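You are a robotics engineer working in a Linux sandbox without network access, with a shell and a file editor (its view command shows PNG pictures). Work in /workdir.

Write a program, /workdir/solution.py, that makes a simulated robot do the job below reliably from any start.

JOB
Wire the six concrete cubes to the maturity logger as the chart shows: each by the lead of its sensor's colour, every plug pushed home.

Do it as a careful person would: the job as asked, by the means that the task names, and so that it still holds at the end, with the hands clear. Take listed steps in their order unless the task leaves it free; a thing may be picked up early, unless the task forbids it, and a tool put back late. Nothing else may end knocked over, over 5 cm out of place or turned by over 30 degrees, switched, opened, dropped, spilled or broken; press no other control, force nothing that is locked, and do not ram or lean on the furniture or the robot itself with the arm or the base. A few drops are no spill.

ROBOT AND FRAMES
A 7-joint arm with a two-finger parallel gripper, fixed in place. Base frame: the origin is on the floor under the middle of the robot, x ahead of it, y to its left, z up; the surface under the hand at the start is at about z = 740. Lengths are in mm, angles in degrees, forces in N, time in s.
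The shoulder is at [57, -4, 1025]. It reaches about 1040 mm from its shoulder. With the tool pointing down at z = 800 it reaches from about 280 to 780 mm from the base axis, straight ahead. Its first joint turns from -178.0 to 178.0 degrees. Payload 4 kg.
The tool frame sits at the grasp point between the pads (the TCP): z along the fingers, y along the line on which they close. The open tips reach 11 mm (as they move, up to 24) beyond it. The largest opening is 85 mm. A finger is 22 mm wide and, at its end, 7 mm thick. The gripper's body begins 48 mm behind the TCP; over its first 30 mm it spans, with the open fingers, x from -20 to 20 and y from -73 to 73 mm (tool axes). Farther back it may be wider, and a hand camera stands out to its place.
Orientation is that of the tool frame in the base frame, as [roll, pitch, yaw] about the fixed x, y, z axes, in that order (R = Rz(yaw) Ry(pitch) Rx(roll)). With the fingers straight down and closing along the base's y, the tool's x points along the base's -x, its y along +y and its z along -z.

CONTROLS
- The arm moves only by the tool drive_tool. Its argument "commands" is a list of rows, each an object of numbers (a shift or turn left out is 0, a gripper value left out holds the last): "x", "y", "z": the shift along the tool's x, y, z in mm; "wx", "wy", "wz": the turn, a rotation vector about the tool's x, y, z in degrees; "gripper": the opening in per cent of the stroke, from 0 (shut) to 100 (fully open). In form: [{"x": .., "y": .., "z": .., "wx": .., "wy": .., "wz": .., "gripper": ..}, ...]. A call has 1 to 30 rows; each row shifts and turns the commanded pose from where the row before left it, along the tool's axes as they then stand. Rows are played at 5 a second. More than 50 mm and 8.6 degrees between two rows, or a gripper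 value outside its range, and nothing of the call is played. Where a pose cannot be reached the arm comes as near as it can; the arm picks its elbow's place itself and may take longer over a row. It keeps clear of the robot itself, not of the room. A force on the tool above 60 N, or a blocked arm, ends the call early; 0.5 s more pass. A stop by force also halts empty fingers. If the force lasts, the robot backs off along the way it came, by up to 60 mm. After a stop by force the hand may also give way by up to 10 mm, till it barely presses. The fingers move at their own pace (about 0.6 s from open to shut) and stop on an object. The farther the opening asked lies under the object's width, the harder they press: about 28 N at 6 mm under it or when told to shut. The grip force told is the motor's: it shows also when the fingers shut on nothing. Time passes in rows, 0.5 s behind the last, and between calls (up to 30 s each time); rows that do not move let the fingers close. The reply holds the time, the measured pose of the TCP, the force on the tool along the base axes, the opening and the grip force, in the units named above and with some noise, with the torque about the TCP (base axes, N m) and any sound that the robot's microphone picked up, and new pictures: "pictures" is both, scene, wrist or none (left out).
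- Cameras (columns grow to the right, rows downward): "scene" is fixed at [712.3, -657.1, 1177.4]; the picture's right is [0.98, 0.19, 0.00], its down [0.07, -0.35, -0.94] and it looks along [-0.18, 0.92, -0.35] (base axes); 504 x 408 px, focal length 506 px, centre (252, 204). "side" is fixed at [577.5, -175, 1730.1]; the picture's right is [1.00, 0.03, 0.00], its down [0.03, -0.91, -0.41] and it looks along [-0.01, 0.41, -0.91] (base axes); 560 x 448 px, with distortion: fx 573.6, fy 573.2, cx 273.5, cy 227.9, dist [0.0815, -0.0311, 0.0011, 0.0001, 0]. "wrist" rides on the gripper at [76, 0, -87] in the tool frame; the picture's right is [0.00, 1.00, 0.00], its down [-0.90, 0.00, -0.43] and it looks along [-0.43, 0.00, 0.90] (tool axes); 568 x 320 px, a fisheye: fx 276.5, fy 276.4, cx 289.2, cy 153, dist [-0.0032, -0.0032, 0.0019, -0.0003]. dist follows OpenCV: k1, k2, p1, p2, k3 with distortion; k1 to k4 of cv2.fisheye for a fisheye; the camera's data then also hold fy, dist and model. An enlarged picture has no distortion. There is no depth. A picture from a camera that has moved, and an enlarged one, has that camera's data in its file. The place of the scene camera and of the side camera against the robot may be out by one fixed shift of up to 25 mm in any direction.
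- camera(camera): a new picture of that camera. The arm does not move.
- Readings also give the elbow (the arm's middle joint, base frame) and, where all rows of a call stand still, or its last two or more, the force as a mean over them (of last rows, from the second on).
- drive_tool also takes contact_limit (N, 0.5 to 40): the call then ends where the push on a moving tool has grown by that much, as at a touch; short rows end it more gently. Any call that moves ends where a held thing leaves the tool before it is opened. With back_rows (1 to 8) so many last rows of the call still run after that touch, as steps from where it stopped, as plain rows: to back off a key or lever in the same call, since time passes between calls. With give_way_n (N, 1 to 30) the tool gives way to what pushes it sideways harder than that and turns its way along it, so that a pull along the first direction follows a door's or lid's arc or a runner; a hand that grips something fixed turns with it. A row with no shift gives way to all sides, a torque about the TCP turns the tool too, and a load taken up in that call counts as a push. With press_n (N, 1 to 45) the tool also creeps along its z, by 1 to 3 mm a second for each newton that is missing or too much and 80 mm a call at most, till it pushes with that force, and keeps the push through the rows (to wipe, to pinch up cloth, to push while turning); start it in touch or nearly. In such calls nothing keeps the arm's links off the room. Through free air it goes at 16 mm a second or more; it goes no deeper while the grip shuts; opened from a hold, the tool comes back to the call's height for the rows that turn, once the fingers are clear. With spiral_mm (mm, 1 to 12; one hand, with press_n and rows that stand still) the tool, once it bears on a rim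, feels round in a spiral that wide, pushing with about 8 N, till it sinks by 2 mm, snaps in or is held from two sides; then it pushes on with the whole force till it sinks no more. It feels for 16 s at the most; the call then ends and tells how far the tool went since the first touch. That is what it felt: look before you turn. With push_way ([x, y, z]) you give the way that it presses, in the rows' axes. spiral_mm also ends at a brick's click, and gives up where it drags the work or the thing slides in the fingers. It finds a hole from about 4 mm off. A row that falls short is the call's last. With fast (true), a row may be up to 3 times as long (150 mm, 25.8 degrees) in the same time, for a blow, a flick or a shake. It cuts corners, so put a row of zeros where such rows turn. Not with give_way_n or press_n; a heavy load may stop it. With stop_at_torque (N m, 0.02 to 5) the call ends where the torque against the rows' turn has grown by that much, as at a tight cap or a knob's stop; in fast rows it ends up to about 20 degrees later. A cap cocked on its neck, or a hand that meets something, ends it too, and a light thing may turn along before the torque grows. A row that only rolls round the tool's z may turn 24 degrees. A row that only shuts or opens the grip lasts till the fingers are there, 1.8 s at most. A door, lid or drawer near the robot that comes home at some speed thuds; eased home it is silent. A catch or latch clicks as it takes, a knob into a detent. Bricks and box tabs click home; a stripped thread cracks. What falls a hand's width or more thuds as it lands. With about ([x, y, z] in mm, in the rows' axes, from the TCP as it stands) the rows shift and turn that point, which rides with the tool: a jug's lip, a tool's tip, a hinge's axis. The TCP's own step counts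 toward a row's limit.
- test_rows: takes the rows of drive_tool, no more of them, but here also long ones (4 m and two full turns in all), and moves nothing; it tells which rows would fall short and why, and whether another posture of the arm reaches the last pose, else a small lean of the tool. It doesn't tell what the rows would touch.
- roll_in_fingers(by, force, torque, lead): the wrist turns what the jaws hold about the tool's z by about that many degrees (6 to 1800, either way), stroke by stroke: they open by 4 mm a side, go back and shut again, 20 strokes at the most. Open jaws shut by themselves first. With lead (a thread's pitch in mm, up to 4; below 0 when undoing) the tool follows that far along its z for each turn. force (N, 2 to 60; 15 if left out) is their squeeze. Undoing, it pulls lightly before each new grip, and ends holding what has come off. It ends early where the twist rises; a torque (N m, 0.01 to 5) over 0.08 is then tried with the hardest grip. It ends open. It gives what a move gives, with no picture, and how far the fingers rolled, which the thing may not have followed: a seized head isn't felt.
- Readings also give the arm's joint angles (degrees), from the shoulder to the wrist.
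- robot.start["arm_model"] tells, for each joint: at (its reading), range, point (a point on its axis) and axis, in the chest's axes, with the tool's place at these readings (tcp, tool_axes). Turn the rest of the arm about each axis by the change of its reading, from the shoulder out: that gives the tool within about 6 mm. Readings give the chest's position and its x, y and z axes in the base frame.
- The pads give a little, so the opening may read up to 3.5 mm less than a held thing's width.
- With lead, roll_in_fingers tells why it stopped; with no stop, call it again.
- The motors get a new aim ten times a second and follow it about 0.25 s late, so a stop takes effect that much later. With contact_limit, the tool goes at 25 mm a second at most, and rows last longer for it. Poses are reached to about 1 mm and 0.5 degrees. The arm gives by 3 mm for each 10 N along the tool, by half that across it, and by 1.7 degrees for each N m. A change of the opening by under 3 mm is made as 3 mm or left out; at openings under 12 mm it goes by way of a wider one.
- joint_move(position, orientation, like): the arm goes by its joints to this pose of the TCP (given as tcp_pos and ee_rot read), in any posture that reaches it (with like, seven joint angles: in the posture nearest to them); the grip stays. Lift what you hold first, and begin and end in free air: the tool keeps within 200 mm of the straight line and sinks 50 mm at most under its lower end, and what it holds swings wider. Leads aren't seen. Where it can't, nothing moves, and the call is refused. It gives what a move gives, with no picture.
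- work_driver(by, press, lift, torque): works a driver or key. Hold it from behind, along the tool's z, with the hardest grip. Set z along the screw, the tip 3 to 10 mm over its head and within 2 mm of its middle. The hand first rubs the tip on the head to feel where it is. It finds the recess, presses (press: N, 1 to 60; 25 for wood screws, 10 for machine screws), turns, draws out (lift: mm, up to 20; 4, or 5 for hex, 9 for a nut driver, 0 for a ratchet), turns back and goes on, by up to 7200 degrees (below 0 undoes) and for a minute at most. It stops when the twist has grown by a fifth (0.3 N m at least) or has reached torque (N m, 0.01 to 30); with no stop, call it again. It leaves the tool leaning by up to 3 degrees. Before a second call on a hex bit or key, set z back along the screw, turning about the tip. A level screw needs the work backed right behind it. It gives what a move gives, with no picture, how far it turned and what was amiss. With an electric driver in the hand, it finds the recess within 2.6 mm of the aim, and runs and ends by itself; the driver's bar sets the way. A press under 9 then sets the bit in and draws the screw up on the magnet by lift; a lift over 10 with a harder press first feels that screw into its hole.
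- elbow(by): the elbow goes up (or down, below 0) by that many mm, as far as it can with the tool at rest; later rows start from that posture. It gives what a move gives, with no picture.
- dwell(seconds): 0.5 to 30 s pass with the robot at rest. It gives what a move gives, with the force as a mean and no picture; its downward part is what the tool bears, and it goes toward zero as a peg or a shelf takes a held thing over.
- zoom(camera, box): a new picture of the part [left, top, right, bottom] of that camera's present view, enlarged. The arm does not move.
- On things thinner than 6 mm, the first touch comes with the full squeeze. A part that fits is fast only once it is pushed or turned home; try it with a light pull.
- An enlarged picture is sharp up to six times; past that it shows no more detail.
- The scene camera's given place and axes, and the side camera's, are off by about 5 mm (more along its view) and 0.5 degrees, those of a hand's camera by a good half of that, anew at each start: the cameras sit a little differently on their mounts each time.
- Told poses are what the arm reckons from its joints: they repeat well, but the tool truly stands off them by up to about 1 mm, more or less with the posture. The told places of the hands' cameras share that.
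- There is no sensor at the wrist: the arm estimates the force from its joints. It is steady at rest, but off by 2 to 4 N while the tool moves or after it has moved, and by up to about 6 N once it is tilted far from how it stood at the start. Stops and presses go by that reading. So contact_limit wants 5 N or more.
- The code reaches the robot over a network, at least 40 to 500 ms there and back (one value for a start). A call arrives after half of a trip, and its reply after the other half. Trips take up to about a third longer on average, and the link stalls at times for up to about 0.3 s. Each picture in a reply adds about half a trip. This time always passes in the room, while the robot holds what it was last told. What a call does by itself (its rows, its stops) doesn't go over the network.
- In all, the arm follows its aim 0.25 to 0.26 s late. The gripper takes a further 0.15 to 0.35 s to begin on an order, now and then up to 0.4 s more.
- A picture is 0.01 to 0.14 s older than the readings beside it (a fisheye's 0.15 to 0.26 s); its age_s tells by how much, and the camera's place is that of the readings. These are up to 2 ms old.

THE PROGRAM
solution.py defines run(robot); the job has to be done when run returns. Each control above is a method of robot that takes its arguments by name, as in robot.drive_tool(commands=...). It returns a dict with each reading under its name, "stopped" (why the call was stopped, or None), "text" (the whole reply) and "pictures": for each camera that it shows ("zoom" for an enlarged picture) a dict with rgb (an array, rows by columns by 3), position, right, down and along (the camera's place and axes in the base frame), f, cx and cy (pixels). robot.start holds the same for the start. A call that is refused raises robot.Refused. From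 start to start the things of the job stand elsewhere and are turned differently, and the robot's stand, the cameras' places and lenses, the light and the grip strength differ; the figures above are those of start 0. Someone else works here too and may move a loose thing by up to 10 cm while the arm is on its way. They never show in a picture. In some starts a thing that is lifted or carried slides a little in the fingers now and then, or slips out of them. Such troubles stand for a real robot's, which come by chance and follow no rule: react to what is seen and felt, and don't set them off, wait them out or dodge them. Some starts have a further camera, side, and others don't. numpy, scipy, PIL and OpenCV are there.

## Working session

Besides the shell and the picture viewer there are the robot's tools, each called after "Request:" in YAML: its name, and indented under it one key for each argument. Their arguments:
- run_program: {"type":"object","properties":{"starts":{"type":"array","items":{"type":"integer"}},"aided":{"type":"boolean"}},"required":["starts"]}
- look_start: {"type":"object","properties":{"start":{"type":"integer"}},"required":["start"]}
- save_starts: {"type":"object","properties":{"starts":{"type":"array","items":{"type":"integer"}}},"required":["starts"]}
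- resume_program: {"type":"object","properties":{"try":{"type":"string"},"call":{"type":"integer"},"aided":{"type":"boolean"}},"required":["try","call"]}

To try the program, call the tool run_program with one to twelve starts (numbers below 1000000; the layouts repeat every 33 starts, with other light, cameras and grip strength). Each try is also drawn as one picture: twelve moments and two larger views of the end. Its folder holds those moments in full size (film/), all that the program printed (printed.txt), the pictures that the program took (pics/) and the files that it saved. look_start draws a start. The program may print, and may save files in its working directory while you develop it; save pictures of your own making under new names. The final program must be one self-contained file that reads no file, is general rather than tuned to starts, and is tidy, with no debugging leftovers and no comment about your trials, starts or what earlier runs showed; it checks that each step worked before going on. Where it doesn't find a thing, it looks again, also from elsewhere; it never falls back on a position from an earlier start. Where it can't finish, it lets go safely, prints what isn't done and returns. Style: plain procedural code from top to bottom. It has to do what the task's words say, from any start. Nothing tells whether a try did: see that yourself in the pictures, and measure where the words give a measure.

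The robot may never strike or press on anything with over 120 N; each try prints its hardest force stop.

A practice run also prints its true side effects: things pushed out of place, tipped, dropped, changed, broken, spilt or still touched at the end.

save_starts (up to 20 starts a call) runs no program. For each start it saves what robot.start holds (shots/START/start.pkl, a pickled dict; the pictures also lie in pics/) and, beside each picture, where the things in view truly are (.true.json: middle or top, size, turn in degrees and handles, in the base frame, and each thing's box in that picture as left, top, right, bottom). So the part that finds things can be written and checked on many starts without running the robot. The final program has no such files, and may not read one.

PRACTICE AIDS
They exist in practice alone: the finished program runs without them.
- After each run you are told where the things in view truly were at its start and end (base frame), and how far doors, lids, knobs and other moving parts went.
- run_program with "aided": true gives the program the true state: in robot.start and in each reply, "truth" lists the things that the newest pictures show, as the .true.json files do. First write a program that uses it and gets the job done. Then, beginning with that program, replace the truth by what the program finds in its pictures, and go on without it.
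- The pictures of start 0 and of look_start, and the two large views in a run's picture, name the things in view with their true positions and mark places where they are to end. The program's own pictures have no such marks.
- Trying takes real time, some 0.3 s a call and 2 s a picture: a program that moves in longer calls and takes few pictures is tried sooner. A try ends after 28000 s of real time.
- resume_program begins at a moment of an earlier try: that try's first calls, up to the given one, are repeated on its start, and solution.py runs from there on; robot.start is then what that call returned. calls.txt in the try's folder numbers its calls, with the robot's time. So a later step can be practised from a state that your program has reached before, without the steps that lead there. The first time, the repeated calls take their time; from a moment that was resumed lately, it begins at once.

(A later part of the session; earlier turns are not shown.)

```bash
cd /workdir; cat dev/p7*.py
```

```text
# ---------------------------------------------------------------- taking a plug

def lead_masks(picture, grid):
    """For each colour, where its lead shows on a grid of points."""
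    shares = {name: np.nan_to_num(sample(picture, grid, share)) for name, share in shares_of(picture).items()}
    shares["white"] = cv2.morphologyEx(shares["white"], cv2.MORPH_TOPHAT, disc(17))
    return [cv2.morphologyEx(np.uint8(shares[name] > 0.5), cv2.MORPH_OPEN, np.ones((2, 2))) for name in COLOURS]


def crossings(picture, centre, half):
    """For each two colours, how often the first one's lead lies on the second one's, which then seems to end beside it."""
    masks = lead_masks(picture, top_grid(np.array([*centre[:2], BENCH_Z + 3]), half, 1.0))
    for mask in masks:
        _, labels, stats, _ = cv2.connectedComponentsWithStats(mask)
        mask[np.hypot(stats[:, cv2.CC_STAT_WIDTH], stats[:, cv2.CC_STAT_HEIGHT])[labels] < 24] = 0
    near = [cv2.dilate(mask, np.ones((3, 3))) for mask in masks]
    downs, rights = np.mgrid[-12:13, -12:13]
    counts = np.zeros((len(masks), len(masks)))
    for under, mask in enumerate(masks):
        area, *sums = (cv2.filter2D(np.float32(mask), -1, np.float32((np.hypot(downs, rights) < 12.5) * part)) for part in (1, downs, rights))
        inward = np.array(sums) / np.maximum(area, 1)
        for row, column in zip(*peaks(mask * np.hypot(*inward) * (area < 90), 4.0, 9)):
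            beyond = np.array([[row], [column]]) - inward[:, row, column, None] * [0.4, 0.8, 1.2, 1.6, 2.0]
            rows, columns = np.clip(np.round(beyond).astype(int), 0, len(mask) - 1)
            counts[:, under] += [over != under and other[rows, columns].any() for over, other in enumerate(near)]
    return counts / 2


def gap_map(grid, taken):
    return {"corner": grid[0, 0], "gaps": cv2.distanceTransform(np.uint8(~taken), cv2.DIST_L2, 5)}


def gaps_at(gap_map, points):
    """How far points are from the nearest thing on a map."""
    index = np.round((points[..., :2] - gap_map["corner"][:2]) * [1, -1]).astype(int)
    inside = ((index >= 0) & (index < len(gap_map["gaps"]))).all(-1)
    index = np.clip(index, 0, len(gap_map["gaps"]) - 1)
    return gap_map["gaps"][index[..., 1], index[..., 0]] * inside


def clutter_map(picture, centre, half):
    """A map of where leads lie on the bench or it isn't seen."""
    grid = top_grid(np.array([*centre[:2], BENCH_Z + 3]), half, 1.0)
    return gap_map(grid, np.any(lead_masks(picture, grid), 0) | np.isnan(sample(picture, grid)[..., 0]))


def follow_lead(own_map, start, way):
    """Points 6 mm apart along a lead from its plug's boot on, with the lead's heading at each."""
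    points, ways, lost = [start], [way], 0
    turns = np.arange(-36, 37, 3.0)
    while len(points) < 36 and lost < 3:
        ahead = points[-1] + np.arange(3, 13, 1.5)[:, None, None] * level(ways[-1] + turns)
        sides = [gaps_at(own_map, ahead + side * level(ways[-1] + turns + 90)) for side in (-1.5, 0, 1.5)]
        misfit = np.minimum(sides, 4).mean((0, 1)) + 0.012 * np.abs(turns)
        lost = lost + 1 if misfit.min() > 1.6 else 0
        ways.append(ways[-1] + turns[misfit.argmin()])
        points.append(points[-1] + 6 * level(ways[-1]))
    return np.array(points[:len(points) - lost]), np.array(ways[:len(ways) - lost])


def surroundings(picture, plug):
    """Maps of all leads, of other colours and of other plugs round a plug; its own lead; and where others lie across it."""
    z = plug["place"][2] - 3
    grid = top_grid(np.array([*plug["place"][:2], z]), 240, 1.0)
    masks, unseen = lead_masks(picture, grid), np.isnan(sample(picture, grid)[..., 0])
    shown, pin = at_height(picture, project(picture, plug["place"]), z), level(plug["heading"])
    along, across = (grid - shown) @ pin, np.abs((grid - shown) @ level(plug["heading"] + 90))
    outside = (np.abs(along) > 30) | (across > PLUG_RADIUS + 2)
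    own = masks.pop(COLOURS.index(plug["colour"])) > 0
    others, thick = np.zeros_like(own), np.zeros_like(own)
    for mask in masks:
        _, labels = cv2.connectedComponents(mask)
        others |= (mask > 0) & (np.bincount(labels.ravel(), outside.ravel())[labels] > 30)
    for mask in masks + [np.uint8(own & outside)]:
        thick |= cv2.dilate(cv2.erode(mask, disc(8)), disc(13)) > 0
    covers = others & (across < 3.5) & (along > BOOT_END) & (along < BARREL_FRONT + 2)
    return {"leads": gap_map(grid, others | own & outside | unseen), "others": gap_map(grid, others | unseen),
            "plugs": gap_map(grid, thick), "covers": grid[covers] + 8 * UP if covers.sum() > 10 else np.zeros((0, 3)),
            "lead": follow_lead(gap_map(grid, own), shown + BOOT_END * pin, plug["heading"] + 180)}


def pad_corners(opening):
    return np.array([(x, y, PAD_END) for x in (-PAD_HALF, PAD_HALF) for y in (-opening / 2 - 6, opening / 2 + 6)])


def grasp_poses(place, facing, tilt, roll, opening):
    """Poses with the pads' lower ends round a plug's axis at a place, and just touching what it lies on."""
    facing, tilt, roll = np.broadcast_arrays(facing, tilt, roll)
    pinch = np.stack([-8 * np.clip(tilt / 25, -1, 1), 0 * tilt, 0 * tilt + PAD_END - 4], -1)
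    poses = pose_with(pinch, place, facing, tilt, roll)
    poses[..., 2] += place[..., 2] - PLUG_RADIUS - in_base(poses, pad_corners(opening))[..., 2].min(-1)
    return poses


def crowding(gap_map, poses, opening, inner=7.0):
    """The share of the fingers' way down and inwards that runs over something on a map."""
    along, across = combinations(np.arange(-10, 11, 4), np.arange(inner, opening / 2 + 8, 2.5))
    ways = level(poses[:, 3:4] + [0, 90])
    middles = in_base(poses, pad_corners(0))
    weights = np.exp(-(middles[..., 2:] - middles[..., 2:].min(1, keepdims=True)) / 8)
    middles = (middles * weights).sum(1) / weights.sum(1)
    points = middles[:, None] + np.c_[np.r_[along, along], np.r_[across, -across]] @ ways
    return (gaps_at(gap_map, points) < 1).mean(1)


def traps(near, poses):
    """Which grasps would get a lead that lies across the plug between the fingers."""
    in_tool = (near["covers"] - poses[:, None, :3]) @ hand_axes(poses)
    return (np.abs(in_tool[..., 0]) < PAD_HALF + 6).any(1)


def reachable(job, poses, spare):
    """Which poses the arm can take and also come down to from above."""
    return spare_at(job, poses, [0, HOVER]).max(1) > spare


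def habit(job, poses):
    """A cost that favours the grasp over which the hand already stands, and shuns those like one that failed."""
    cost = 12.0 * (miss(job, shifted(poses, UP * HOVER)) > 70)
    for failed in job["failed"]:
        apart = np.linalg.norm(poses[:, :3] - failed[:3], axis=1) + 0.4 * np.abs(wrap(poses[:, 3:] - failed[3:])).sum(1)
        cost += 4 * np.maximum(20 - apart, 0)
    return cost


def plugging_grasp(job, plug, near):
    """The grasp from behind in which a plug can be pushed home, if there is reach and room for it."""
    turn, behind = combinations([0, -8, 8, -16, 16], PINCH + np.array([0, -1.5, 2]))
    poses = grasp_poses(plug["place"] - behind[:, None] * level(plug["heading"]), plug["heading"] + turn, PICK_TILT, 0, OPENING)
    crowd, room = crowding(near["leads"], poses, OPENING), hand_room(job, poses, OPENING)
    cost = np.abs(turn) + 2 * np.abs(behind - PINCH) + 300 * crowd + np.maximum(12 - room, 0) + habit(job, poses)
    good = reachable(job, poses, 3) & (room > 4) & (crowd < 0.04) & (cost < 60)
    if not good.any():
        return None
    return {"kind": "plugging", "pose": poses[good][cost[good].argmin()], "opening": OPENING, "cost": cost[good].min(), "height": 1.2}


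def fetching_grasp(job, plug, near):
    """Any grasp in which a plug can be moved to a better place; held upright, the pads can stay above the leads beside it."""
    best, off_top = None, UP * 6 * (plug["place"][2] > PLUG_Z)
    misses = sum(np.linalg.norm(place - plug["place"]) < 15 for place in job["missed"])
    for opening, turns in ((18, [0]), (OPENING, [0, -10, 10]), (32, [-20, 20, -30, 30]), (40, [-40, 40])):
        turn, about, tilt, roll, behind = combinations(turns, [0, 180], np.arange(-30, 56, 10), np.arange(-14, 15, 7), [9, 3, -4, -9])
        poses = grasp_poses(plug["place"] - behind[:, None] * level(plug["heading"]),
                            plug["heading"] + turn + about, tilt, roll, opening)
        cost = 50 + 0.02 * turn ** 2 + 0.12 * roll ** 2 + 0.1 * np.abs(tilt - 15) + 0.3 * np.abs(behind - 3) + 4 * (opening < OPENING)
        cost += 15 * (about > 0) + 45 * (np.abs(roll) > 10) + 25 * misses
        good = reachable(job, poses, 3) & ~traps(near, poses)
        poses, cost, upright = poses[good], cost[good], ((np.abs(tilt) <= 10) & (roll == 0))[good]
        if good.any():
            room, crowd = hand_room(job, shifted(poses, off_top), opening), crowding(near["leads"], poses, opening)
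            cost += np.where(upright, 70, 200) * crowd + 500 * crowding(near["plugs"], poses, opening)
            cost += 600 * crowding(near["others"], poses, opening, 1.0) * (len(near["covers"]) > 0)
            cost += 2 * np.maximum(12 - room, 0) + 1000 * (room < 3) + habit(job, poses)
            pick = cost.argmin()
            if cost[pick] < (best["cost"] if best else 1000):
                best = {"kind": "fetching", "pose": poses[pick], "opening": opening, "cost": cost[pick],
                        "height": 3.6 if upright[pick] and crowd[pick] > 0.02 else 1.2}
    return best


def drawing_grasp(job, plug, near):
    """A grasp on a plug's lead, by which it can be drawn out from among other things."""
    (points, ways), best = near["lead"], None
    numbers = [number for number in range(2, len(points) - 1) if number < 12 or number % 2]
    for opening, turns in ((18, [0, -20, 20]), (32, [-40, 40]), (40, [-55, 55])) if numbers and plug["place"][2] == PLUG_Z else ():
        number, turn, about, tilt = combinations(numbers, turns, [0, 180], [-25, 0, 15, 30, 45])
        poses = grasp_poses(points[number.astype(int)] + 3 * UP, ways[number.astype(int)] + turn + about, tilt, 0, opening)
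        room = hand_room(job, poses, opening)
        cost = 95 + 0.8 * number + 0.015 * turn ** 2 + 0.1 * np.abs(tilt - 15) + 2 * np.maximum(12 - room, 0) + habit(job, poses)
        cost += 500 * (crowding(near["others"], poses, opening, 1.0) + crowding(near["plugs"], poses, opening, 1.0))
        cost += 1000 * ((room < 3) | traps(near, poses) | ~reachable(job, poses, 3))
        if cost.min() < (best["cost"] if best else 1000):
            best = {"kind": "drawing", "pose": poses[cost.argmin()], "opening": opening, "cost": cost.min(), "height": 0.6}
    return best


def grasp_for(job, plug, picture):
    """The best grasp for a plug, with the way in which to slide it out if a lead lies across it."""
    near = surroundings(picture, plug)
    if plug["score"] > 0.55 and plug["place"][2] == PLUG_Z and len(near["covers"]) == 0:
        grasp = plugging_grasp(job, plug, near)
        if grasp:
            return grasp
    grasps = [grasp for grasp in (fetching_grasp(job, plug, near), drawing_grasp(job, plug, near)) if grasp]
    if not grasps:
        return None
    grasp = min(grasps, key=lambda grasp: grasp["cost"])
    pinch = in_base(grasp["pose"], [[0, 0, PAD_END]])[0]
    if len(near["covers"]):
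        grasp["way out"] = level(heading(pinch - near["covers"].mean(0)))
    grasp["alone"] = grasp["kind"] == "fetching" and gaps_at(near["others"], near["lead"][0][:5]).min() > 3 and "way out" not in grasp
    return grasp


def hidden(job, picture, place):
    """Whether something that stands on the bench is between the camera and a place."""
    line = np.linspace(place, picture["position"], 80)
    return room_for(line, 0.0, job["obstacles"].values()) < 0


def loose_plugs(job, picture, colour, near, half, least):
    """The loose plugs of a colour round a place, leaving out faint ones next to clear ones or found wrong before."""
    plugs = [plug for plug in plugs_in(picture, colour, near, half)
             if plug["score"] > least and not hidden(job, picture, plug["place"]) and rests(job, plug["place"])
             and (plug["score"] > 0.7 or all(np.linalg.norm(plug["place"] - place) > 15 for place in job["mistaken"]))]
    return [plug for plug in plugs if plug["score"] > plugs[0]["score"] - 0.35]


def rests(job, place):
    """Whether there is something under a place for a plug to lie on."""
    return room_for(place[None], PLUG_RADIUS + 2, [BENCH, *job["obstacles"].values()]) < 0


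def overview(job, place, distance):
    """A picture of the bench round a place; a wide one also renews the map of where leads lie."""
    picture = look_at(job, place, distance, 0.62 * distance)
    if distance >= WIDE_VIEW:
        job["clutter"] = clutter_map(picture, place, 260)
    return picture


def bench_views(job, views):
    return [(from_bench(job, [along, away, PLUG_Z]), distance, least) for along, away, distance, least in views]


def search_views(job, colour):
    """Where to look for a plug: on the bench, on the logger and its cube (first, if it fell there), and in the corners."""
    tops = [from_bench(job, [0, 0, LOGGER_TOP]), np.array([*job["sensors"][colour][:2], CUBE_TOP])]
    first, on_top = bench_views(job, FIRST_VIEWS), [(top + PLUG_RADIUS * UP, 260, 0.5) for top in tops]
    return (on_top + first if job["fallen"] else first + on_top) + bench_views(job, MORE_VIEWS)


def choose_plug(job, colour):
    """A loose plug of a colour and a grasp for it; of two, the one more hemmed in, as the other will be pulled about."""
    for place, distance, least in search_views(job, colour):
        picture = overview(job, place, distance)
        plugs = loose_plugs(job, picture, colour, place, 0.7 * distance, least)[:2]
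        for plug in sorted(plugs, key=lambda plug: room_for(plug["place"][None], 0.0, job["obstacles"].values())):
            grasp = grasp_for(job, plug, picture)
            log(job, colour, [(round(p["score"], 2), to_bench(job, p["place"]).round().tolist(), round(wrap(p["heading"] - job["angle"]))) for p in plugs], grasp and (grasp["kind"], round(grasp["cost"]), np.round(wrap(grasp["pose"][3:] - [plug["heading"], 0, 0])).tolist(), "way out" in grasp))  # DEV
            if grasp:
                job["fallen"] = plug["place"][2] > PLUG_Z
                return plug, grasp
    return None, None


def held_as(plug, pose):
    """A plug's middle and pin in the tool's frame once the fingers have shut on it at a pose."""
    axes = hand_axes(pose)
    along = np.cross([0, 1, 0], UP @ axes)
    along *= np.copysign(1, along @ (level(plug["heading"]) @ axes)) / np.linalg.norm(along)
    return {"colour": plug["colour"], "middle": (plug["place"] - pose[:3]) @ axes * [1, 0, 1], "pin": along, "pose": pose}


def come_over(job, plug, grasp, hole):
    """Bring the open fingers over a plug and look again from there, till the grasp stands."""
    for _ in range(4):
        hover, planned = shifted(grasp["pose"], UP * HOVER), grasp
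        later_costs = carrying_costs(job, held_as(plug, grasp["pose"]), hole) if grasp["kind"] == "plugging" else 0.0
        set_fingers(job, max([OPENING] + [wide for wide in (36, 48, 60) if hand_room(job, hover, wide)[0] > 10]))
        if not travel(job, hover, onward=HOVER, later_costs=later_costs):
            break
        picture = close_up(job, plug["place"], 100)
        plugs = loose_plugs(job, picture, plug["colour"], plug["place"], 60, 0.36)
        log(job, " near", [(round(p["score"], 2), (p["place"] - plug["place"]).round(1)[:2].tolist(), round(wrap(p["heading"] - plug["heading"]))) for p in plugs])  # DEV
        if not plugs and grasp["kind"] == "drawing":
            return plug, grasp
        if not plugs:
            job["mistaken"].append(plug["place"])
            break
        plug = min(plugs, key=lambda other: np.linalg.norm(other["place"] - plug["place"]))
        grasp = grasp_for(job, plug, picture)
        log(job, " grasp", grasp and (grasp["kind"], round(grasp["cost"]), "way out" in grasp, grasp.get("alone")))  # DEV
        if not grasp:
            break
        if miss(job, shifted(grasp["pose"], UP * HOVER)) < 70 and grasp["kind"] in (planned["kind"], "fetching"):
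            return plug, grasp
    job["failed"].append(planned["pose"])
    return None, None


def take(job, plug, grasp):
    """Lower the fingers round a plug and pick it up. Tells how it is held, or None."""
    if go(job, shifted(grasp["pose"], UP * HOVER), opening=grasp["opening"]):
        go(job, shifted(grasp["pose"], UP * 16), step=20)
    return pick_up(job, plug, grasp)


def shut_at(job, pose, height):
    """Feel for the ground with the open fingers and shut them just above it. Tells how high they touched, and their opening."""
    if not job["reading"]["stopped"]:
        go(job, shifted(pose, UP * -3), step=2.5, contact_limit=6)
    touch = present_pose(job)[2] - pose[2]
    if touch > 8:
        return touch, 0.0
    go(job, shifted(pose, UP * (touch + (height if touch < 2.2 else 0.3))))
    return touch, set_fingers(job, 0)


def pick_up(job, plug, grasp):
    """Shut the fingers on a plug and lift it. Tells how it is held, or None.

    For plugging, the grip is looked at first, and taken anew where the plug lies farther along than was thought.
    """
    pose, kind = grasp["pose"], grasp["kind"]
    for tries_left in (2, 1, 0):
        touch, width = shut_at(job, pose, grasp["height"])
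        log(job, " take", kind, "touch", touch, "width", width, "miss", miss(job, pose), "up", grasp["height"])  # DEV
        if not (0.8 < width < 9 if kind == "drawing" else 9 < width < 26):
            job["failed"].append(pose)
            if kind == "fetching":
                job["missed"].append(plug["place"])
            if plug["score"] < 0.7:
                job["mistaken"].append(plug["place"])
            let_go(job, grasp["opening"], UP * HOVER)
            return None
        held = dict(held_as(plug, present_pose(job)), firm=False, alone=grasp.get("alone", True))
        if kind != "plugging" or touch > 2.2 or width > 13.5:
            break
        grip = look_at_grip(job, held, (-24, 16))
        log(job, " grip", grip["slide"], round(grip["swing"]), grip["score"])  # DEV
        held["firm"], shift = sits_well(grip), (grip["slide"] + (4 if grip["slide"] > 4 else 1)) * level(plug["heading"])
        if held["firm"] or np.linalg.norm(shift) < 4 or not tries_left or hand_room(job, shifted(pose, shift), LOOSE_OPENING)[0] < 3:
            break
        plug, pose = dict(plug, place=plug["place"] + shift), shifted(pose, shift)
        set_fingers(job, LOOSE_OPENING)
        go(job, shifted(pose, UP * 2.5), step=6)
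    if kind == "plugging" and not held["firm"]:
        job["failed"].append(pose)
    slid = shifted(np.tile(present_pose(job), (4, 1)), np.outer([55, 35, 20, 0], grasp.get("way out", [0, 0, 0])) + 6 * UP)
    slid = slid[np.argmax(np.r_[(reachable(job, slid, 2) & (hand_room(job, slid, 12) > 5))[:3], True])]
    go(job, slid, shifted(slid, UP * 29), step=15)
    return held if holding(job) else None


def let_go(job, opening, away):
    set_fingers(job, opening)
    go(job, shifted(present_pose(job), away), step=15)


def free_spot(job, held, anchor):
    """The pose in which to lay a held plug down so that it can be taken from behind, and how it will then lie."""
    taken = held["pose"]
    place, way = in_base(taken, [held["middle"]])[0], heading(hand_axes(taken) @ held["pin"])
    along, away, turn = combinations(np.arange(-260, 261, 20), np.arange(90, 291, 20), np.arange(-180, 180, 15))
    spots = from_bench(job, np.c_[along, away, 0 * turn + PLUG_Z])
    poses = pose_with(held["middle"], spots, taken[3] + turn, taken[4], taken[5])
    poses[:, 2] = taken[2] + PLUG_Z - place[2]
    cost = 0.08 * np.linalg.norm(spots - place, axis=1) + 0.2 * np.abs(turn)
    gaps = gaps_at(job["clutter"], spots[:, None] + np.array([-25, -9, 5, 22])[:, None] * level(way + turn)[:, None])
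    cost += 3 * np.maximum([15, 32, 25, 15] - gaps, 0).sum(1)
    for failed in job["failed"]:
        cost += np.maximum(60 - np.linalg.norm(spots - failed[:3], axis=1), 0)
    if anchor is not None:
        cost += np.maximum(np.linalg.norm(spots - anchor, axis=1) - 350, 0)
    cheap = np.argsort(cost)[:3000]
    poses, spots, ways, cost = poses[cheap], spots[cheap], way + turn[cheap], cost[cheap]
    later = [grasp_poses(spots - PINCH * level(ways), ways + off, PICK_TILT, 0, OPENING) for off in (0, -12, 12)]
    cost += 1000 * (spare_at(job, poses, [0, HOVER]).max(1) < 3) + 500 * ~reachable(job, later[0], 8)
    cost += sum(20 * ~reachable(job, grasps, 5) for grasps in later[1:])
    cheap = np.argsort(cost)[:600]
    cost = cost[cheap] + 20 * np.maximum(15 - hand_room(job, poses[cheap], 32), 0)
    cost += sum(weight * np.maximum(15 - hand_room(job, grasps[cheap], OPENING), 0) for weight, grasps in zip((10, 1, 1), later))
    best = cheap[cost.argmin()]
    log(job, " spot", to_bench(job, spots[best])[:2], "turn", wrap(ways[best] - way), "cost", cost.min())  # DEV
    return poses[best], {"colour": held["colour"], "score": 1.0, "place": spots[best], "heading": ways[best]}


def swing_back(pose, plug):
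    """The poses through which the hand swings round a lying plug, from one grasp to the grasp from behind."""
    parts = np.linspace(0.2, 1, 5)
    return grasp_poses(plug["place"] - 8 * level(plug["heading"]), plug["heading"],
                       pose[4] + parts * (PICK_TILT - pose[4]), pose[5] * (1 - parts), LOOSE_OPENING)


def lay_down(job, held, anchor, hole, may_swing):
    """Carry a held plug to a free spot, for a better grip. Tells how it is then held, or else how it should lie.

    Where the hand can swing round to the grasp from behind, the fingers only loosen, so that the lead can't turn the plug away.
    """
    pose, plug = free_spot(job, held, anchor)
    swing, swing_costs = swing_back(pose, plug), np.full(len(FLIPS), np.inf)
    if may_swing and held["alone"] and held["pin"][0] > 0 and hand_room(job, swing, LOOSE_OPENING).min() > 4:
        spare = spare_along(job, [pose, *swing[2::2], shifted(swing[-1], UP * 35)])[0]
        swing_costs = carrying_costs(job, held_as(plug, swing[-1]), hole) / 2 + 400 * (spare < 2) + 3 * np.maximum(8 - spare, 0)
    there = travel(job, shifted(pose, UP * 15), 800, 15, np.minimum(swing_costs, 120)) and holding(job)
    can_swing = swing_costs[cdist([job["reading"]["joint angles"]], postures(job, shifted(pose, UP * 15))[0][0]).argmin()] < 120
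    if holding(job):
        now = present_pose(job)
        go(job, shifted(now, UP * (pose[2] + 0.5 - now[2])), step=4, contact_limit=8)
    log(job, " laid", there, miss(job, pose), job["reading"]["gripper_width"], "swing", can_swing)  # DEV
    if there and can_swing:
        set_fingers(job, LOOSE_OPENING)
        go(job, *shifted(swing, UP * 3), step=6)
        return pick_up(job, plug, {"kind": "plugging", "pose": swing[-1], "opening": OPENING, "height": 1.2}), None
    let_go(job, 28, UP * HOVER)
    return None, plug if there else None
```

```bash
cd /workdir; cat dev/p8*.py; cat dev/p9*.py; cat dev/build.sh
```

```text
# ---------------------------------------------------------------- plugging in

def socket_place(job, colour, end):
    if end == "sensor":
        return job["sensors"][colour]
    return socket_places(from_bench(job, [0, 0, LOGGER_TOP]), job["angle"])[job["channels"][colour] - 1]


def upright_at(held, hole, facing):
    """The poses with a held plug upright and its tip at a hole."""
    return pose_with(held["middle"] + PIN_TIP * held["pin"], hole, facing, -np.degrees(np.arctan2(held["pin"][0], held["pin"][2])))


def plugging_pose(job, held, hole):
    """The pose in which to put a held plug into a hole, with the hand on the side away from the leads if it can be."""
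    facing = job["angle"] + np.arange(-180, 180, 5.0)
    poses = upright_at(held, hole, facing)
    spare = spare_at(job, poses, [-16, 30]).max(1)
    lowest = shifted(poses, UP * -14)
    room = hand_room(job, lowest, 18)
    cost = 0.2 * np.abs(wrap(facing - heading(hole - from_bench(job, [0, 600, 0])))) + habit(job, poses)
    cost += 2 * np.maximum(7 - spare, 0) + 2 * np.maximum(8 - room, 0) + 1000 * ((spare < 1.5) | (room < -1))
    cost += np.clip(5 - hand_room(job, lowest, 18, job["stems"].values()), 0, 15)
    return poses[cost.argmin()]


def carrying_costs(job, held, hole):
    """For each posture of the arm at a grasp, how much harder than from the best it is to carry the plug to a hole."""
    over_hole, lifted = shifted(plugging_pose(job, held, hole), UP * 30), shifted(held["pose"], UP * 35)
    spare = spare_at(job, over_hole, [0, -45])[0]
    start_costs = np.maximum(14 - spare, 0) + 200 * np.maximum(2 - spare, 0)
    costs, _ = ways_to(job, over_hole, postures(job, over_hole)[0][0], start_costs, lifted, True, CARRY_HEIGHT, 35)
    return np.minimum(2 * (costs - costs.min()), 300)


def next_aim(tried):
    """Where by a hole to set the pin down, along the hand's facing and across it: the likeliest place not yet tried."""
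    aims = np.transpose(combinations(np.arange(-5, 6, 0.25), np.arange(-3, 3.1, 0.5)))
    near_tried = (cdist(aims, np.reshape(tried, (-1, 2))) < 1.8).any(1)
    return aims[np.argmin(np.linalg.norm((aims - [1, 0]) * [1, 1.7], axis=1) + 20 * near_tried)]


def feel_for_hole(job, held, grip, hole, facing):
    """Set the pin down at a hole; where it doesn't sink in, look where it has landed and aim anew.

    Tells how the plug sits in the fingers once it is in, or None.
    """
    ways, tried = level(np.array([facing, facing + 90])), []
    for _ in range(7):
        pose = upright_at(grip, hole + next_aim(tried) @ ways, facing)
        rise = max(hole[2] + 4 - tip_of(job, grip)[2], 2 * len(tried[:1]))
        go(job, shifted(present_pose(job), UP * rise), shifted(pose, UP * (4 if tried else 18)), shifted(pose, UP * 4), step=12)
        go(job, shifted(pose, UP * -16), step=1.6, contact_limit=12)
        depth, before = pose[2] - present_pose(job)[2], grip
        grip = look_at_grip(job, held, (grip["slide"] - 9, grip["slide"] + 4))
        log(job, " poke", next_aim(tried), "depth", depth, "fit", grip["slide"], round(grip["swing"]), grip["score"], "tip", np.r_[ways @ (tip_of(job, grip) - hole), (tip_of(job, grip) - hole)[2]])  # DEV
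        if not holding(job) or grip["score"] < 0.5 or abs(grip["swing"] - before["swing"]) > 14:
            break
        if depth > 5.8 and tip_of(job, grip)[2] < hole[2] - 4.5:
            return dict(before, middle=before["middle"] + min(grip["slide"] - before["slide"], 0) * before["pin"])
        if not sits_well(grip, 5):
            break
        tried.append(ways @ (tip_of(job, grip) - hole))
    go(job, shifted(present_pose(job), UP * (30 + max(depth, 0))), step=10)
    return None


def tip_of(job, grip):
    return in_base(present_pose(job), [grip["middle"] + PIN_TIP * grip["pin"]])[0]


def pushing_pose(job, shoulder):
    """The pose, near the present one, in which the fingers shut on a standing plug's boot just above its shoulder."""
    facing, tilt = present_pose(job)[3:5]
    return pose_with(PAD_CORNER, shoulder + 3 * UP, facing, np.clip(tilt, -50, -30))


def set_in(job, held, end, blind):
    """Carry a held plug to its socket and stand it in the hole; 'blind' allows that where the hole doesn't show.

    Tells the pose in which the fingers can then push on the plug's shoulder, or None, and whether the hole showed.
    """
    hole = socket_place(job, held["colour"], end)
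    pose = plugging_pose(job, held, hole)
    if not travel(job, shifted(pose, UP * 30), CARRY_HEIGHT, 45):
        log(job, " CARRY FAILED", job["reading"]["gripper_width"])  # DEV
        job["failed"].append(pose)
        return None, True
    picture = close_up(job, hole + 35 * UP, 58)
    grip = grip_seen(picture, present_pose(job), held, (-14, 12))
    seen, match = hole_near(picture, hole, 4 if end == "logger" else 15)
    shows = match > 0.7 + 0.012 * np.linalg.norm(seen - hole)
    log(job, " hole", "facing", wrap(pose[3] - job["angle"]), match, (seen - hole) @ level(np.array([pose[3], pose[3] + 90])).T, "fit", grip["slide"], round(grip["swing"]), grip["score"])  # DEV
    job["held"] = held  # DEV
    if holding(job) and sits_well(grip, 4) and (shows or blind):
        grip = feel_for_hole(job, held, grip, seen if shows else hole, pose[3])
        if grip:
            return pushing_pose(job, in_base(present_pose(job), [grip["middle"] + BARREL_BACK * grip["pin"]])[0]), shows
    return None, shows


def bear_down(job, clicks):
    """Push straight down harder and harder till a click is heard, seat the plug with one more push and ease off.

    A plug jams under a small sideways force and topples if the hand follows it far, so the hand gives way only a little.
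    """
    pose = present_pose(job)
    ways = np.array([-UP, -level(pose[3]), -level(pose[3] + 90)])
    at_rest = np.array(note(job, job["robot"].dwell(seconds=0.5))["wrist_force"])

    def push_with(wanted, most):
        moved = ways @ (in_base(present_pose(job), [PAD_CORNER]) - in_base(pose, [PAD_CORNER]))[0]
        step = GIVE * (wanted + ways @ (job["reading"]["wrist_force"] - at_rest))
        step[1:] = np.clip(moved[1:] + step[1:], -1.5, 1.5) - moved[1:]
        step = np.clip(step, [-25, -3, -3], [most, 3, 3])
        shift = (step - [0, 0.1 * step[0], 0]) @ ways @ hand_axes(pose) / 3
        note(job, job["robot"].drive_tool(commands=[dict(zip("xyz", map(float, shift)))] * 3 + [{"x": 0.0}] * 3))
        log(job, "  bear", wanted, step, -ways @ (job["reading"]["wrist_force"] - at_rest), -ways @ (in_base(present_pose(job), [PAD_CORNER]) - in_base(pose, [PAD_CORNER]))[0], job["reading"]["gripper_width"], job["clicks"] - clicks, job["reading"]["stopped"] or "")  # DEV

    for wanted in PUSHES:
        if job["clicks"] > clicks or job["reading"]["stopped"] or present_pose(job)[2] < pose[2] - 18:
            break
        push_with(wanted, 10)
    if job["clicks"] > clicks:
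        push_with((26, 0, 0), 10)
    push_with((7, 0, 0), 0)


def push_home(job, pose, clicks):
    """Shut the fingers on the boot of a plug that stands in its socket and push it home. Tells whether they met it."""
    met, misses = False, 0
    for _ in range(3):
        set_fingers(job, 19)
        for _ in range(3):
            if miss(job, pose) > 2:
                go(job, pose, step=10)
        width = set_fingers(job, 0)
        log(job, " boot", width, (present_pose(job) - pose)[:3])  # DEV
        if width > 9:
            pose = shifted(pose, UP * 3)
        elif width > 2:
            met = True
            bear_down(job, clicks)
        else:
            met, misses, pose = False, misses + 1, shifted(pose, UP * -2.5)
        log(job, " push", width, "click", job["clicks"] - clicks)  # DEV
        close_up(job, in_base(pose, [PAD_CORNER])[0] - 13 * UP, 40)  # DEV
        if met and job["clicks"] > clicks or misses == 2:
            break
    return met


def backward(pose):
    """The shift that draws open fingers back from a standing plug."""
    return -45 * hand_axes(pose)[:, 2]


def note_plug(job, colour, end, rise):
    """Note how far a plug stands above its seat, infinite for an empty socket, and the obstacles that it and its lead make."""
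    job["rises"][colour, end] = rise
    hole = socket_place(job, colour, end)
    for kind, size in (("obstacles", [11, 11, 38]), ("stems", [8, 8, 90]), ("cables", [70, 70, 80])):
        job[kind].pop((colour, end, "plug"), None)
        if rise < np.inf:
            job[kind][colour, end, "plug"] = block(hole + UP * size[2] / 2, job["angle"], size)


def check_seat(job, colour, end, from_here):
    """Measure from the side how a plug stands in its socket. A lead in the way can make it seem high, so that takes two views."""
    rises = []
    for turn in [None] * from_here + [-90, -125, -55]:
        hole = socket_place(job, colour, end)
        picture = look_at(job, hole + 18 * UP, 210, 40, -55, job["angle"] + turn) if turn else close_up(job, hole + 15 * UP, 50)
        hole, match = socket_seen(picture, hole, end)
        rise = rise_seen(picture, hole) if match > 0.35 else None
        log(job, " seat", colour, end, turn, "match", match, "rise", rise, "off", np.linalg.norm(hole - socket_place(job, colour, end)))  # DEV
        if rise is not None:
            rises.append(rise)
            if end == "sensor":
                job["sensors"][colour] = hole
            note_plug(job, colour, end, min(rises))
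            if rise < SEAT_LEEWAY or len(rises) == 2:
                return
        elif end == "sensor" and turn == -90 and match < 0.5:
            find_cube_again(job, colour)


def sweep(job, grip, hole):
    """Draw a held plug's pin over a socket and on to the back, which takes along a lead that lies across the socket."""
    pose, back = upright_at(grip, hole + 3 * UP, present_pose(job)[3]), level(job["angle"] + 90)
    ends = shifted(np.tile(pose, (4, 1)), np.outer([70, 55, 40, 25], back))
    end = ends[np.argmax(np.r_[(reachable(job, ends, 2) & (hand_room(job, ends, 12) > 3))[:3], True])]
    go(job, shifted(pose, 25 * UP), shifted(pose, 25 * UP - 14 * back), shifted(pose, -14 * back), step=5, contact_limit=8)
    close_up(job, hole + 20 * UP, 60)  # DEV
    go(job, end, step=5, contact_limit=7)
    log(job, " swept", job["reading"]["stopped"], (present_pose(job) - pose)[:3] @ back, np.array(job["reading"]["wrist_force"]))  # DEV
    close_up(job, hole + 20 * UP, 80)  # DEV
    go(job, shifted(present_pose(job), 35 * UP), step=15)


def pull_out(job, colour, end):
    """Take a plug that stands too high by its barrel, draw it out and clear the socket. Tells how it is held.

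    One that won't come out is pushed once more instead.
    """
    hole, rise = socket_place(job, colour, end), job["rises"][colour, end]
    lying = {"colour": colour, "place": from_bench(job, [0, 150, PLUG_Z]), "heading": job["angle"] - 90}
    held = held_as(lying, grasp_poses(lying["place"] - PINCH * level(lying["heading"]), lying["heading"], PICK_TILT, 0, OPENING))
    note_plug(job, colour, end, np.inf)
    pose = shifted(plugging_pose(job, held, hole), UP * (rise + BARREL_FRONT - PIN_TIP - 2))
    note_plug(job, colour, end, rise)
    set_fingers(job, OPENING)
    if not travel(job, shifted(pose, backward(pose)), onward=35):
        job["failed"].append(pose)
        return None
    for _ in range(3):
        go(job, pose, step=6, contact_limit=10)
        width = set_fingers(job, 0)
        log(job, " pull", width, miss(job, pose))  # DEV
        close_up(job, hole + 20 * UP, 40)  # DEV
        if not 9 < width < 18:
            break
        go(job, shifted(pose, UP * 21), step=1.5)
        grip = look_at_grip(job, held, (-10, 20))
        log(job, " pulled", grip["slide"], grip["swing"], grip["score"], tip_of(job, grip) - hole, np.array(job["reading"]["wrist_force"]), job["reading"]["gripper_width"])  # DEV
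        if holding(job) and pull(job) < 8 and (grip["score"] < 0.5 or tip_of(job, grip)[2] > hole[2] - 4):
            note_plug(job, colour, end, np.inf)
            sweep(job, grip, hole)
            return dict(held, middle=held["middle"] + grip["slide"] * held["pin"], firm=False, alone=True)
        set_fingers(job, 20)
    job["failed"].append(pose)
    push_home(job, pushing_pose(job, hole + UP * (SEATED_BOOT + rise)), job["clicks"])
    let_go(job, 20, backward(pose))
    return None


def stand_plug(job, colour, end, held):
    """Stand a plug of a colour in its socket, the held one or else a loose one, trying again where a step fails.

    Tells the pose in which to push on it, or None, and the count of clicks before it went in.
    """
    other = "sensor" if end == "logger" else "logger"
    anchor = socket_place(job, colour, other) if (colour, other, "plug") in job["obstacles"] else None
    laid, swings, blind, in_doubt = None, 0, end == "logger", False
    for _ in range(20):
        hole, clicks = socket_place(job, colour, end), job["clicks"]
        if held and held["firm"]:
            pose, shows = set_in(job, held, end, blind)
            if pose is not None:
                return pose, clicks
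            held = dict(held, firm=False) if holding(job) else None
            in_doubt = not (shows or blind)
        elif held:
            held, laid = lay_down(job, held, anchor, hole, may_swing=not in_doubt and swings % 3 < 2)
            job["fallen"], swings = False, swings + 1
        else:
            if in_doubt:
                find_cube_again(job, colour)
                blind, in_doubt = True, False
            if laid:
                pose = grasp_poses(laid["place"] - PINCH * level(laid["heading"]), laid["heading"], PICK_TILT, 0, OPENING)
                plug, grasp, laid = laid, {"kind": "plugging", "pose": pose}, None
            else:
                plug, grasp = choose_plug(job, colour)
                if not plug:
                    break
            plug, grasp = come_over(job, plug, grasp, hole)
            held = plug and take(job, plug, grasp)
    if held:
        lay_down(job, held, anchor, hole, may_swing=False)
    return None, job["clicks"]


def connect(job, colour, end):
    """Put a plug of a colour into the logger or the sensor and push it home.

    A plug that stays high, as it does with a lead caught under it, is drawn out and put in anew.
    """
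    job.update(failed=[], missed=[], mistaken=[], fallen=False)
    log(job, "==", colour, end)  # DEV
    for _ in range(4):
        held = pull_out(job, colour, end) if job["rises"][colour, end] < np.inf else None
        if job["rises"][colour, end] == np.inf:
            pose, clicks = stand_plug(job, colour, end, held)
            if pose is None:
                return
            met = push_home(job, pose, clicks)
            let_go(job, 20, backward(pose))
            note_plug(job, colour, end, 0.0 if job["clicks"] > clicks else 6.0 if met else np.inf)
        check_seat(job, colour, end, True)
        if job["rises"][colour, end] < SEAT_LEEWAY:
            return
        job["fallen"] = True


def lead_order(job):
    """The colours in the order of work: a lead before those it lies on, and else the one nearest to the row first.

    A lead drawn out from under a loose one drags it along, and a far lead would come to lie on the nearer ones.
    """
    lies_on = np.zeros((len(COLOURS),) * 2, bool)
    for along in (250, -250):
        place = from_bench(job, [along, 215, BENCH_Z])
        lies_on |= crossings(look_at(job, place, 370, 220, 0, job["angle"] + 90), place, 250) > 0
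    place, distance, least = bench_views(job, FIRST_VIEWS)[0]
    picture = overview(job, place, distance)
    plugs = [loose_plugs(job, picture, colour, place, 0.7 * distance, least) for colour in COLOURS]
    aways = np.array([np.mean([to_bench(job, plug["place"])[1] for plug in pair] or [400]) for pair in plugs])
    drawbacks = 1000 * lies_on.T + np.maximum(aways[:, None] - aways, 0)
    order = min(permutations(range(len(COLOURS))), key=lambda order: np.triu(drawbacks[np.ix_(order, order)]).sum())
    log(job, "order", [COLOURS[i] for i in order], [COLOURS[i][0] + "/" + COLOURS[j][0] for i, j in zip(*np.nonzero(lies_on))])  # DEV
    return [COLOURS[index] for index in order]


def inspect(job):
    """Look along the row at every plug that has been put in, as its lead may have been pulled since."""
    for colour, end in sorted(job["rises"], key=lambda item: to_bench(job, socket_place(job, *item))[0]):
        if job["rises"][colour, end] < np.inf:
            check_seat(job, colour, end, False)


def run(robot):
    job = {"robot": robot, "reading": robot.start, "arm": arm_sizes(robot.start), "camera error": np.zeros(6), "clicks": 0,
           "obstacles": {}, "walls": [POST], "cables": {}, "stems": {}, "sensors": {}, "failed": [], "missed": [], "mistaken": []}
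    job["lens"] = lens_in_tool(job)
    for step, thing in ((find_logger, "logger"), (find_cubes, "six cubes"), (find_chart, "chart")):
        if not step(job):
            print(f"Nothing is wired: the {thing} could not be made out.")
            return
    job["first"] = dict(job["sensors"])  # DEV
    left = list(product(lead_order(job), ("logger", "sensor")))
    job["rises"] = dict.fromkeys(left, np.inf)
    for _ in range(4):
        for colour, end in left:
            connect(job, colour, end)
        inspect(job)
        left = [item for item, rise in job["rises"].items() if rise >= SEAT_LEEWAY]
        if not left:
            break
    let_go(job, 85, 120 * UP)
    for colour, end in left:
        print(f"Not done: the {colour} lead is not home in its {end}.")
    log(job, "moved", {c[0]: round(np.linalg.norm(job["sensors"][c] - p)) for c, p in job["first"].items()})  # DEV
    print("plugged", 12 - len(left), "t", job["reading"]["t"])  # DEV


def log(job, *items):
    def short(v):
        if isinstance(v, (float, np.floating)): return '%.2f' % v
        if isinstance(v, np.ndarray): return str(np.round(v, 1).tolist())
        return str(v).replace('np.float64', '').replace('np.float32', '')
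    with open('log.txt', 'a') as f:
        print('%.0f #%d' % (job['reading']['t'], job.get('n', 0)), *map(short, items), file=f)


def keep(job, picture):
    import pickle
    job['n'] = job.get('n', 0) + 1
    meta = {k: v for k, v in picture.items() if k != 'rgb'}
    state = {k: v for k, v in job.items() if k not in ('robot', 'reading', 'lens', 'clutter')}
    with open('meta.pkl', 'ab') as f:
        pickle.dump((job['n'], meta, present_pose(job), state), f)


def moved_cubes(job, picture, along):
    out = {}
    for colour, place in job["first"].items():
        if abs(to_bench(job, place)[0] - along) < 180:
            found = [s for s in sensors_in(picture, place, 90) if np.linalg.norm(s["place"] - place) < 80]
            out[colour[0]] = round(np.linalg.norm(found[0]["place"] - place)) if found else None
    return out
#!/bin/bash
cd /workdir
if [ "$1" = final ]; then cat dev/p[1-8]_*.py | grep -v '# DEV$' > solution.py; else cat dev/p[1-9]_*.py > solution.py; fi
python3 -c "import ast;ast.parse(open('solution.py').read())"; wc -l solution.py
```

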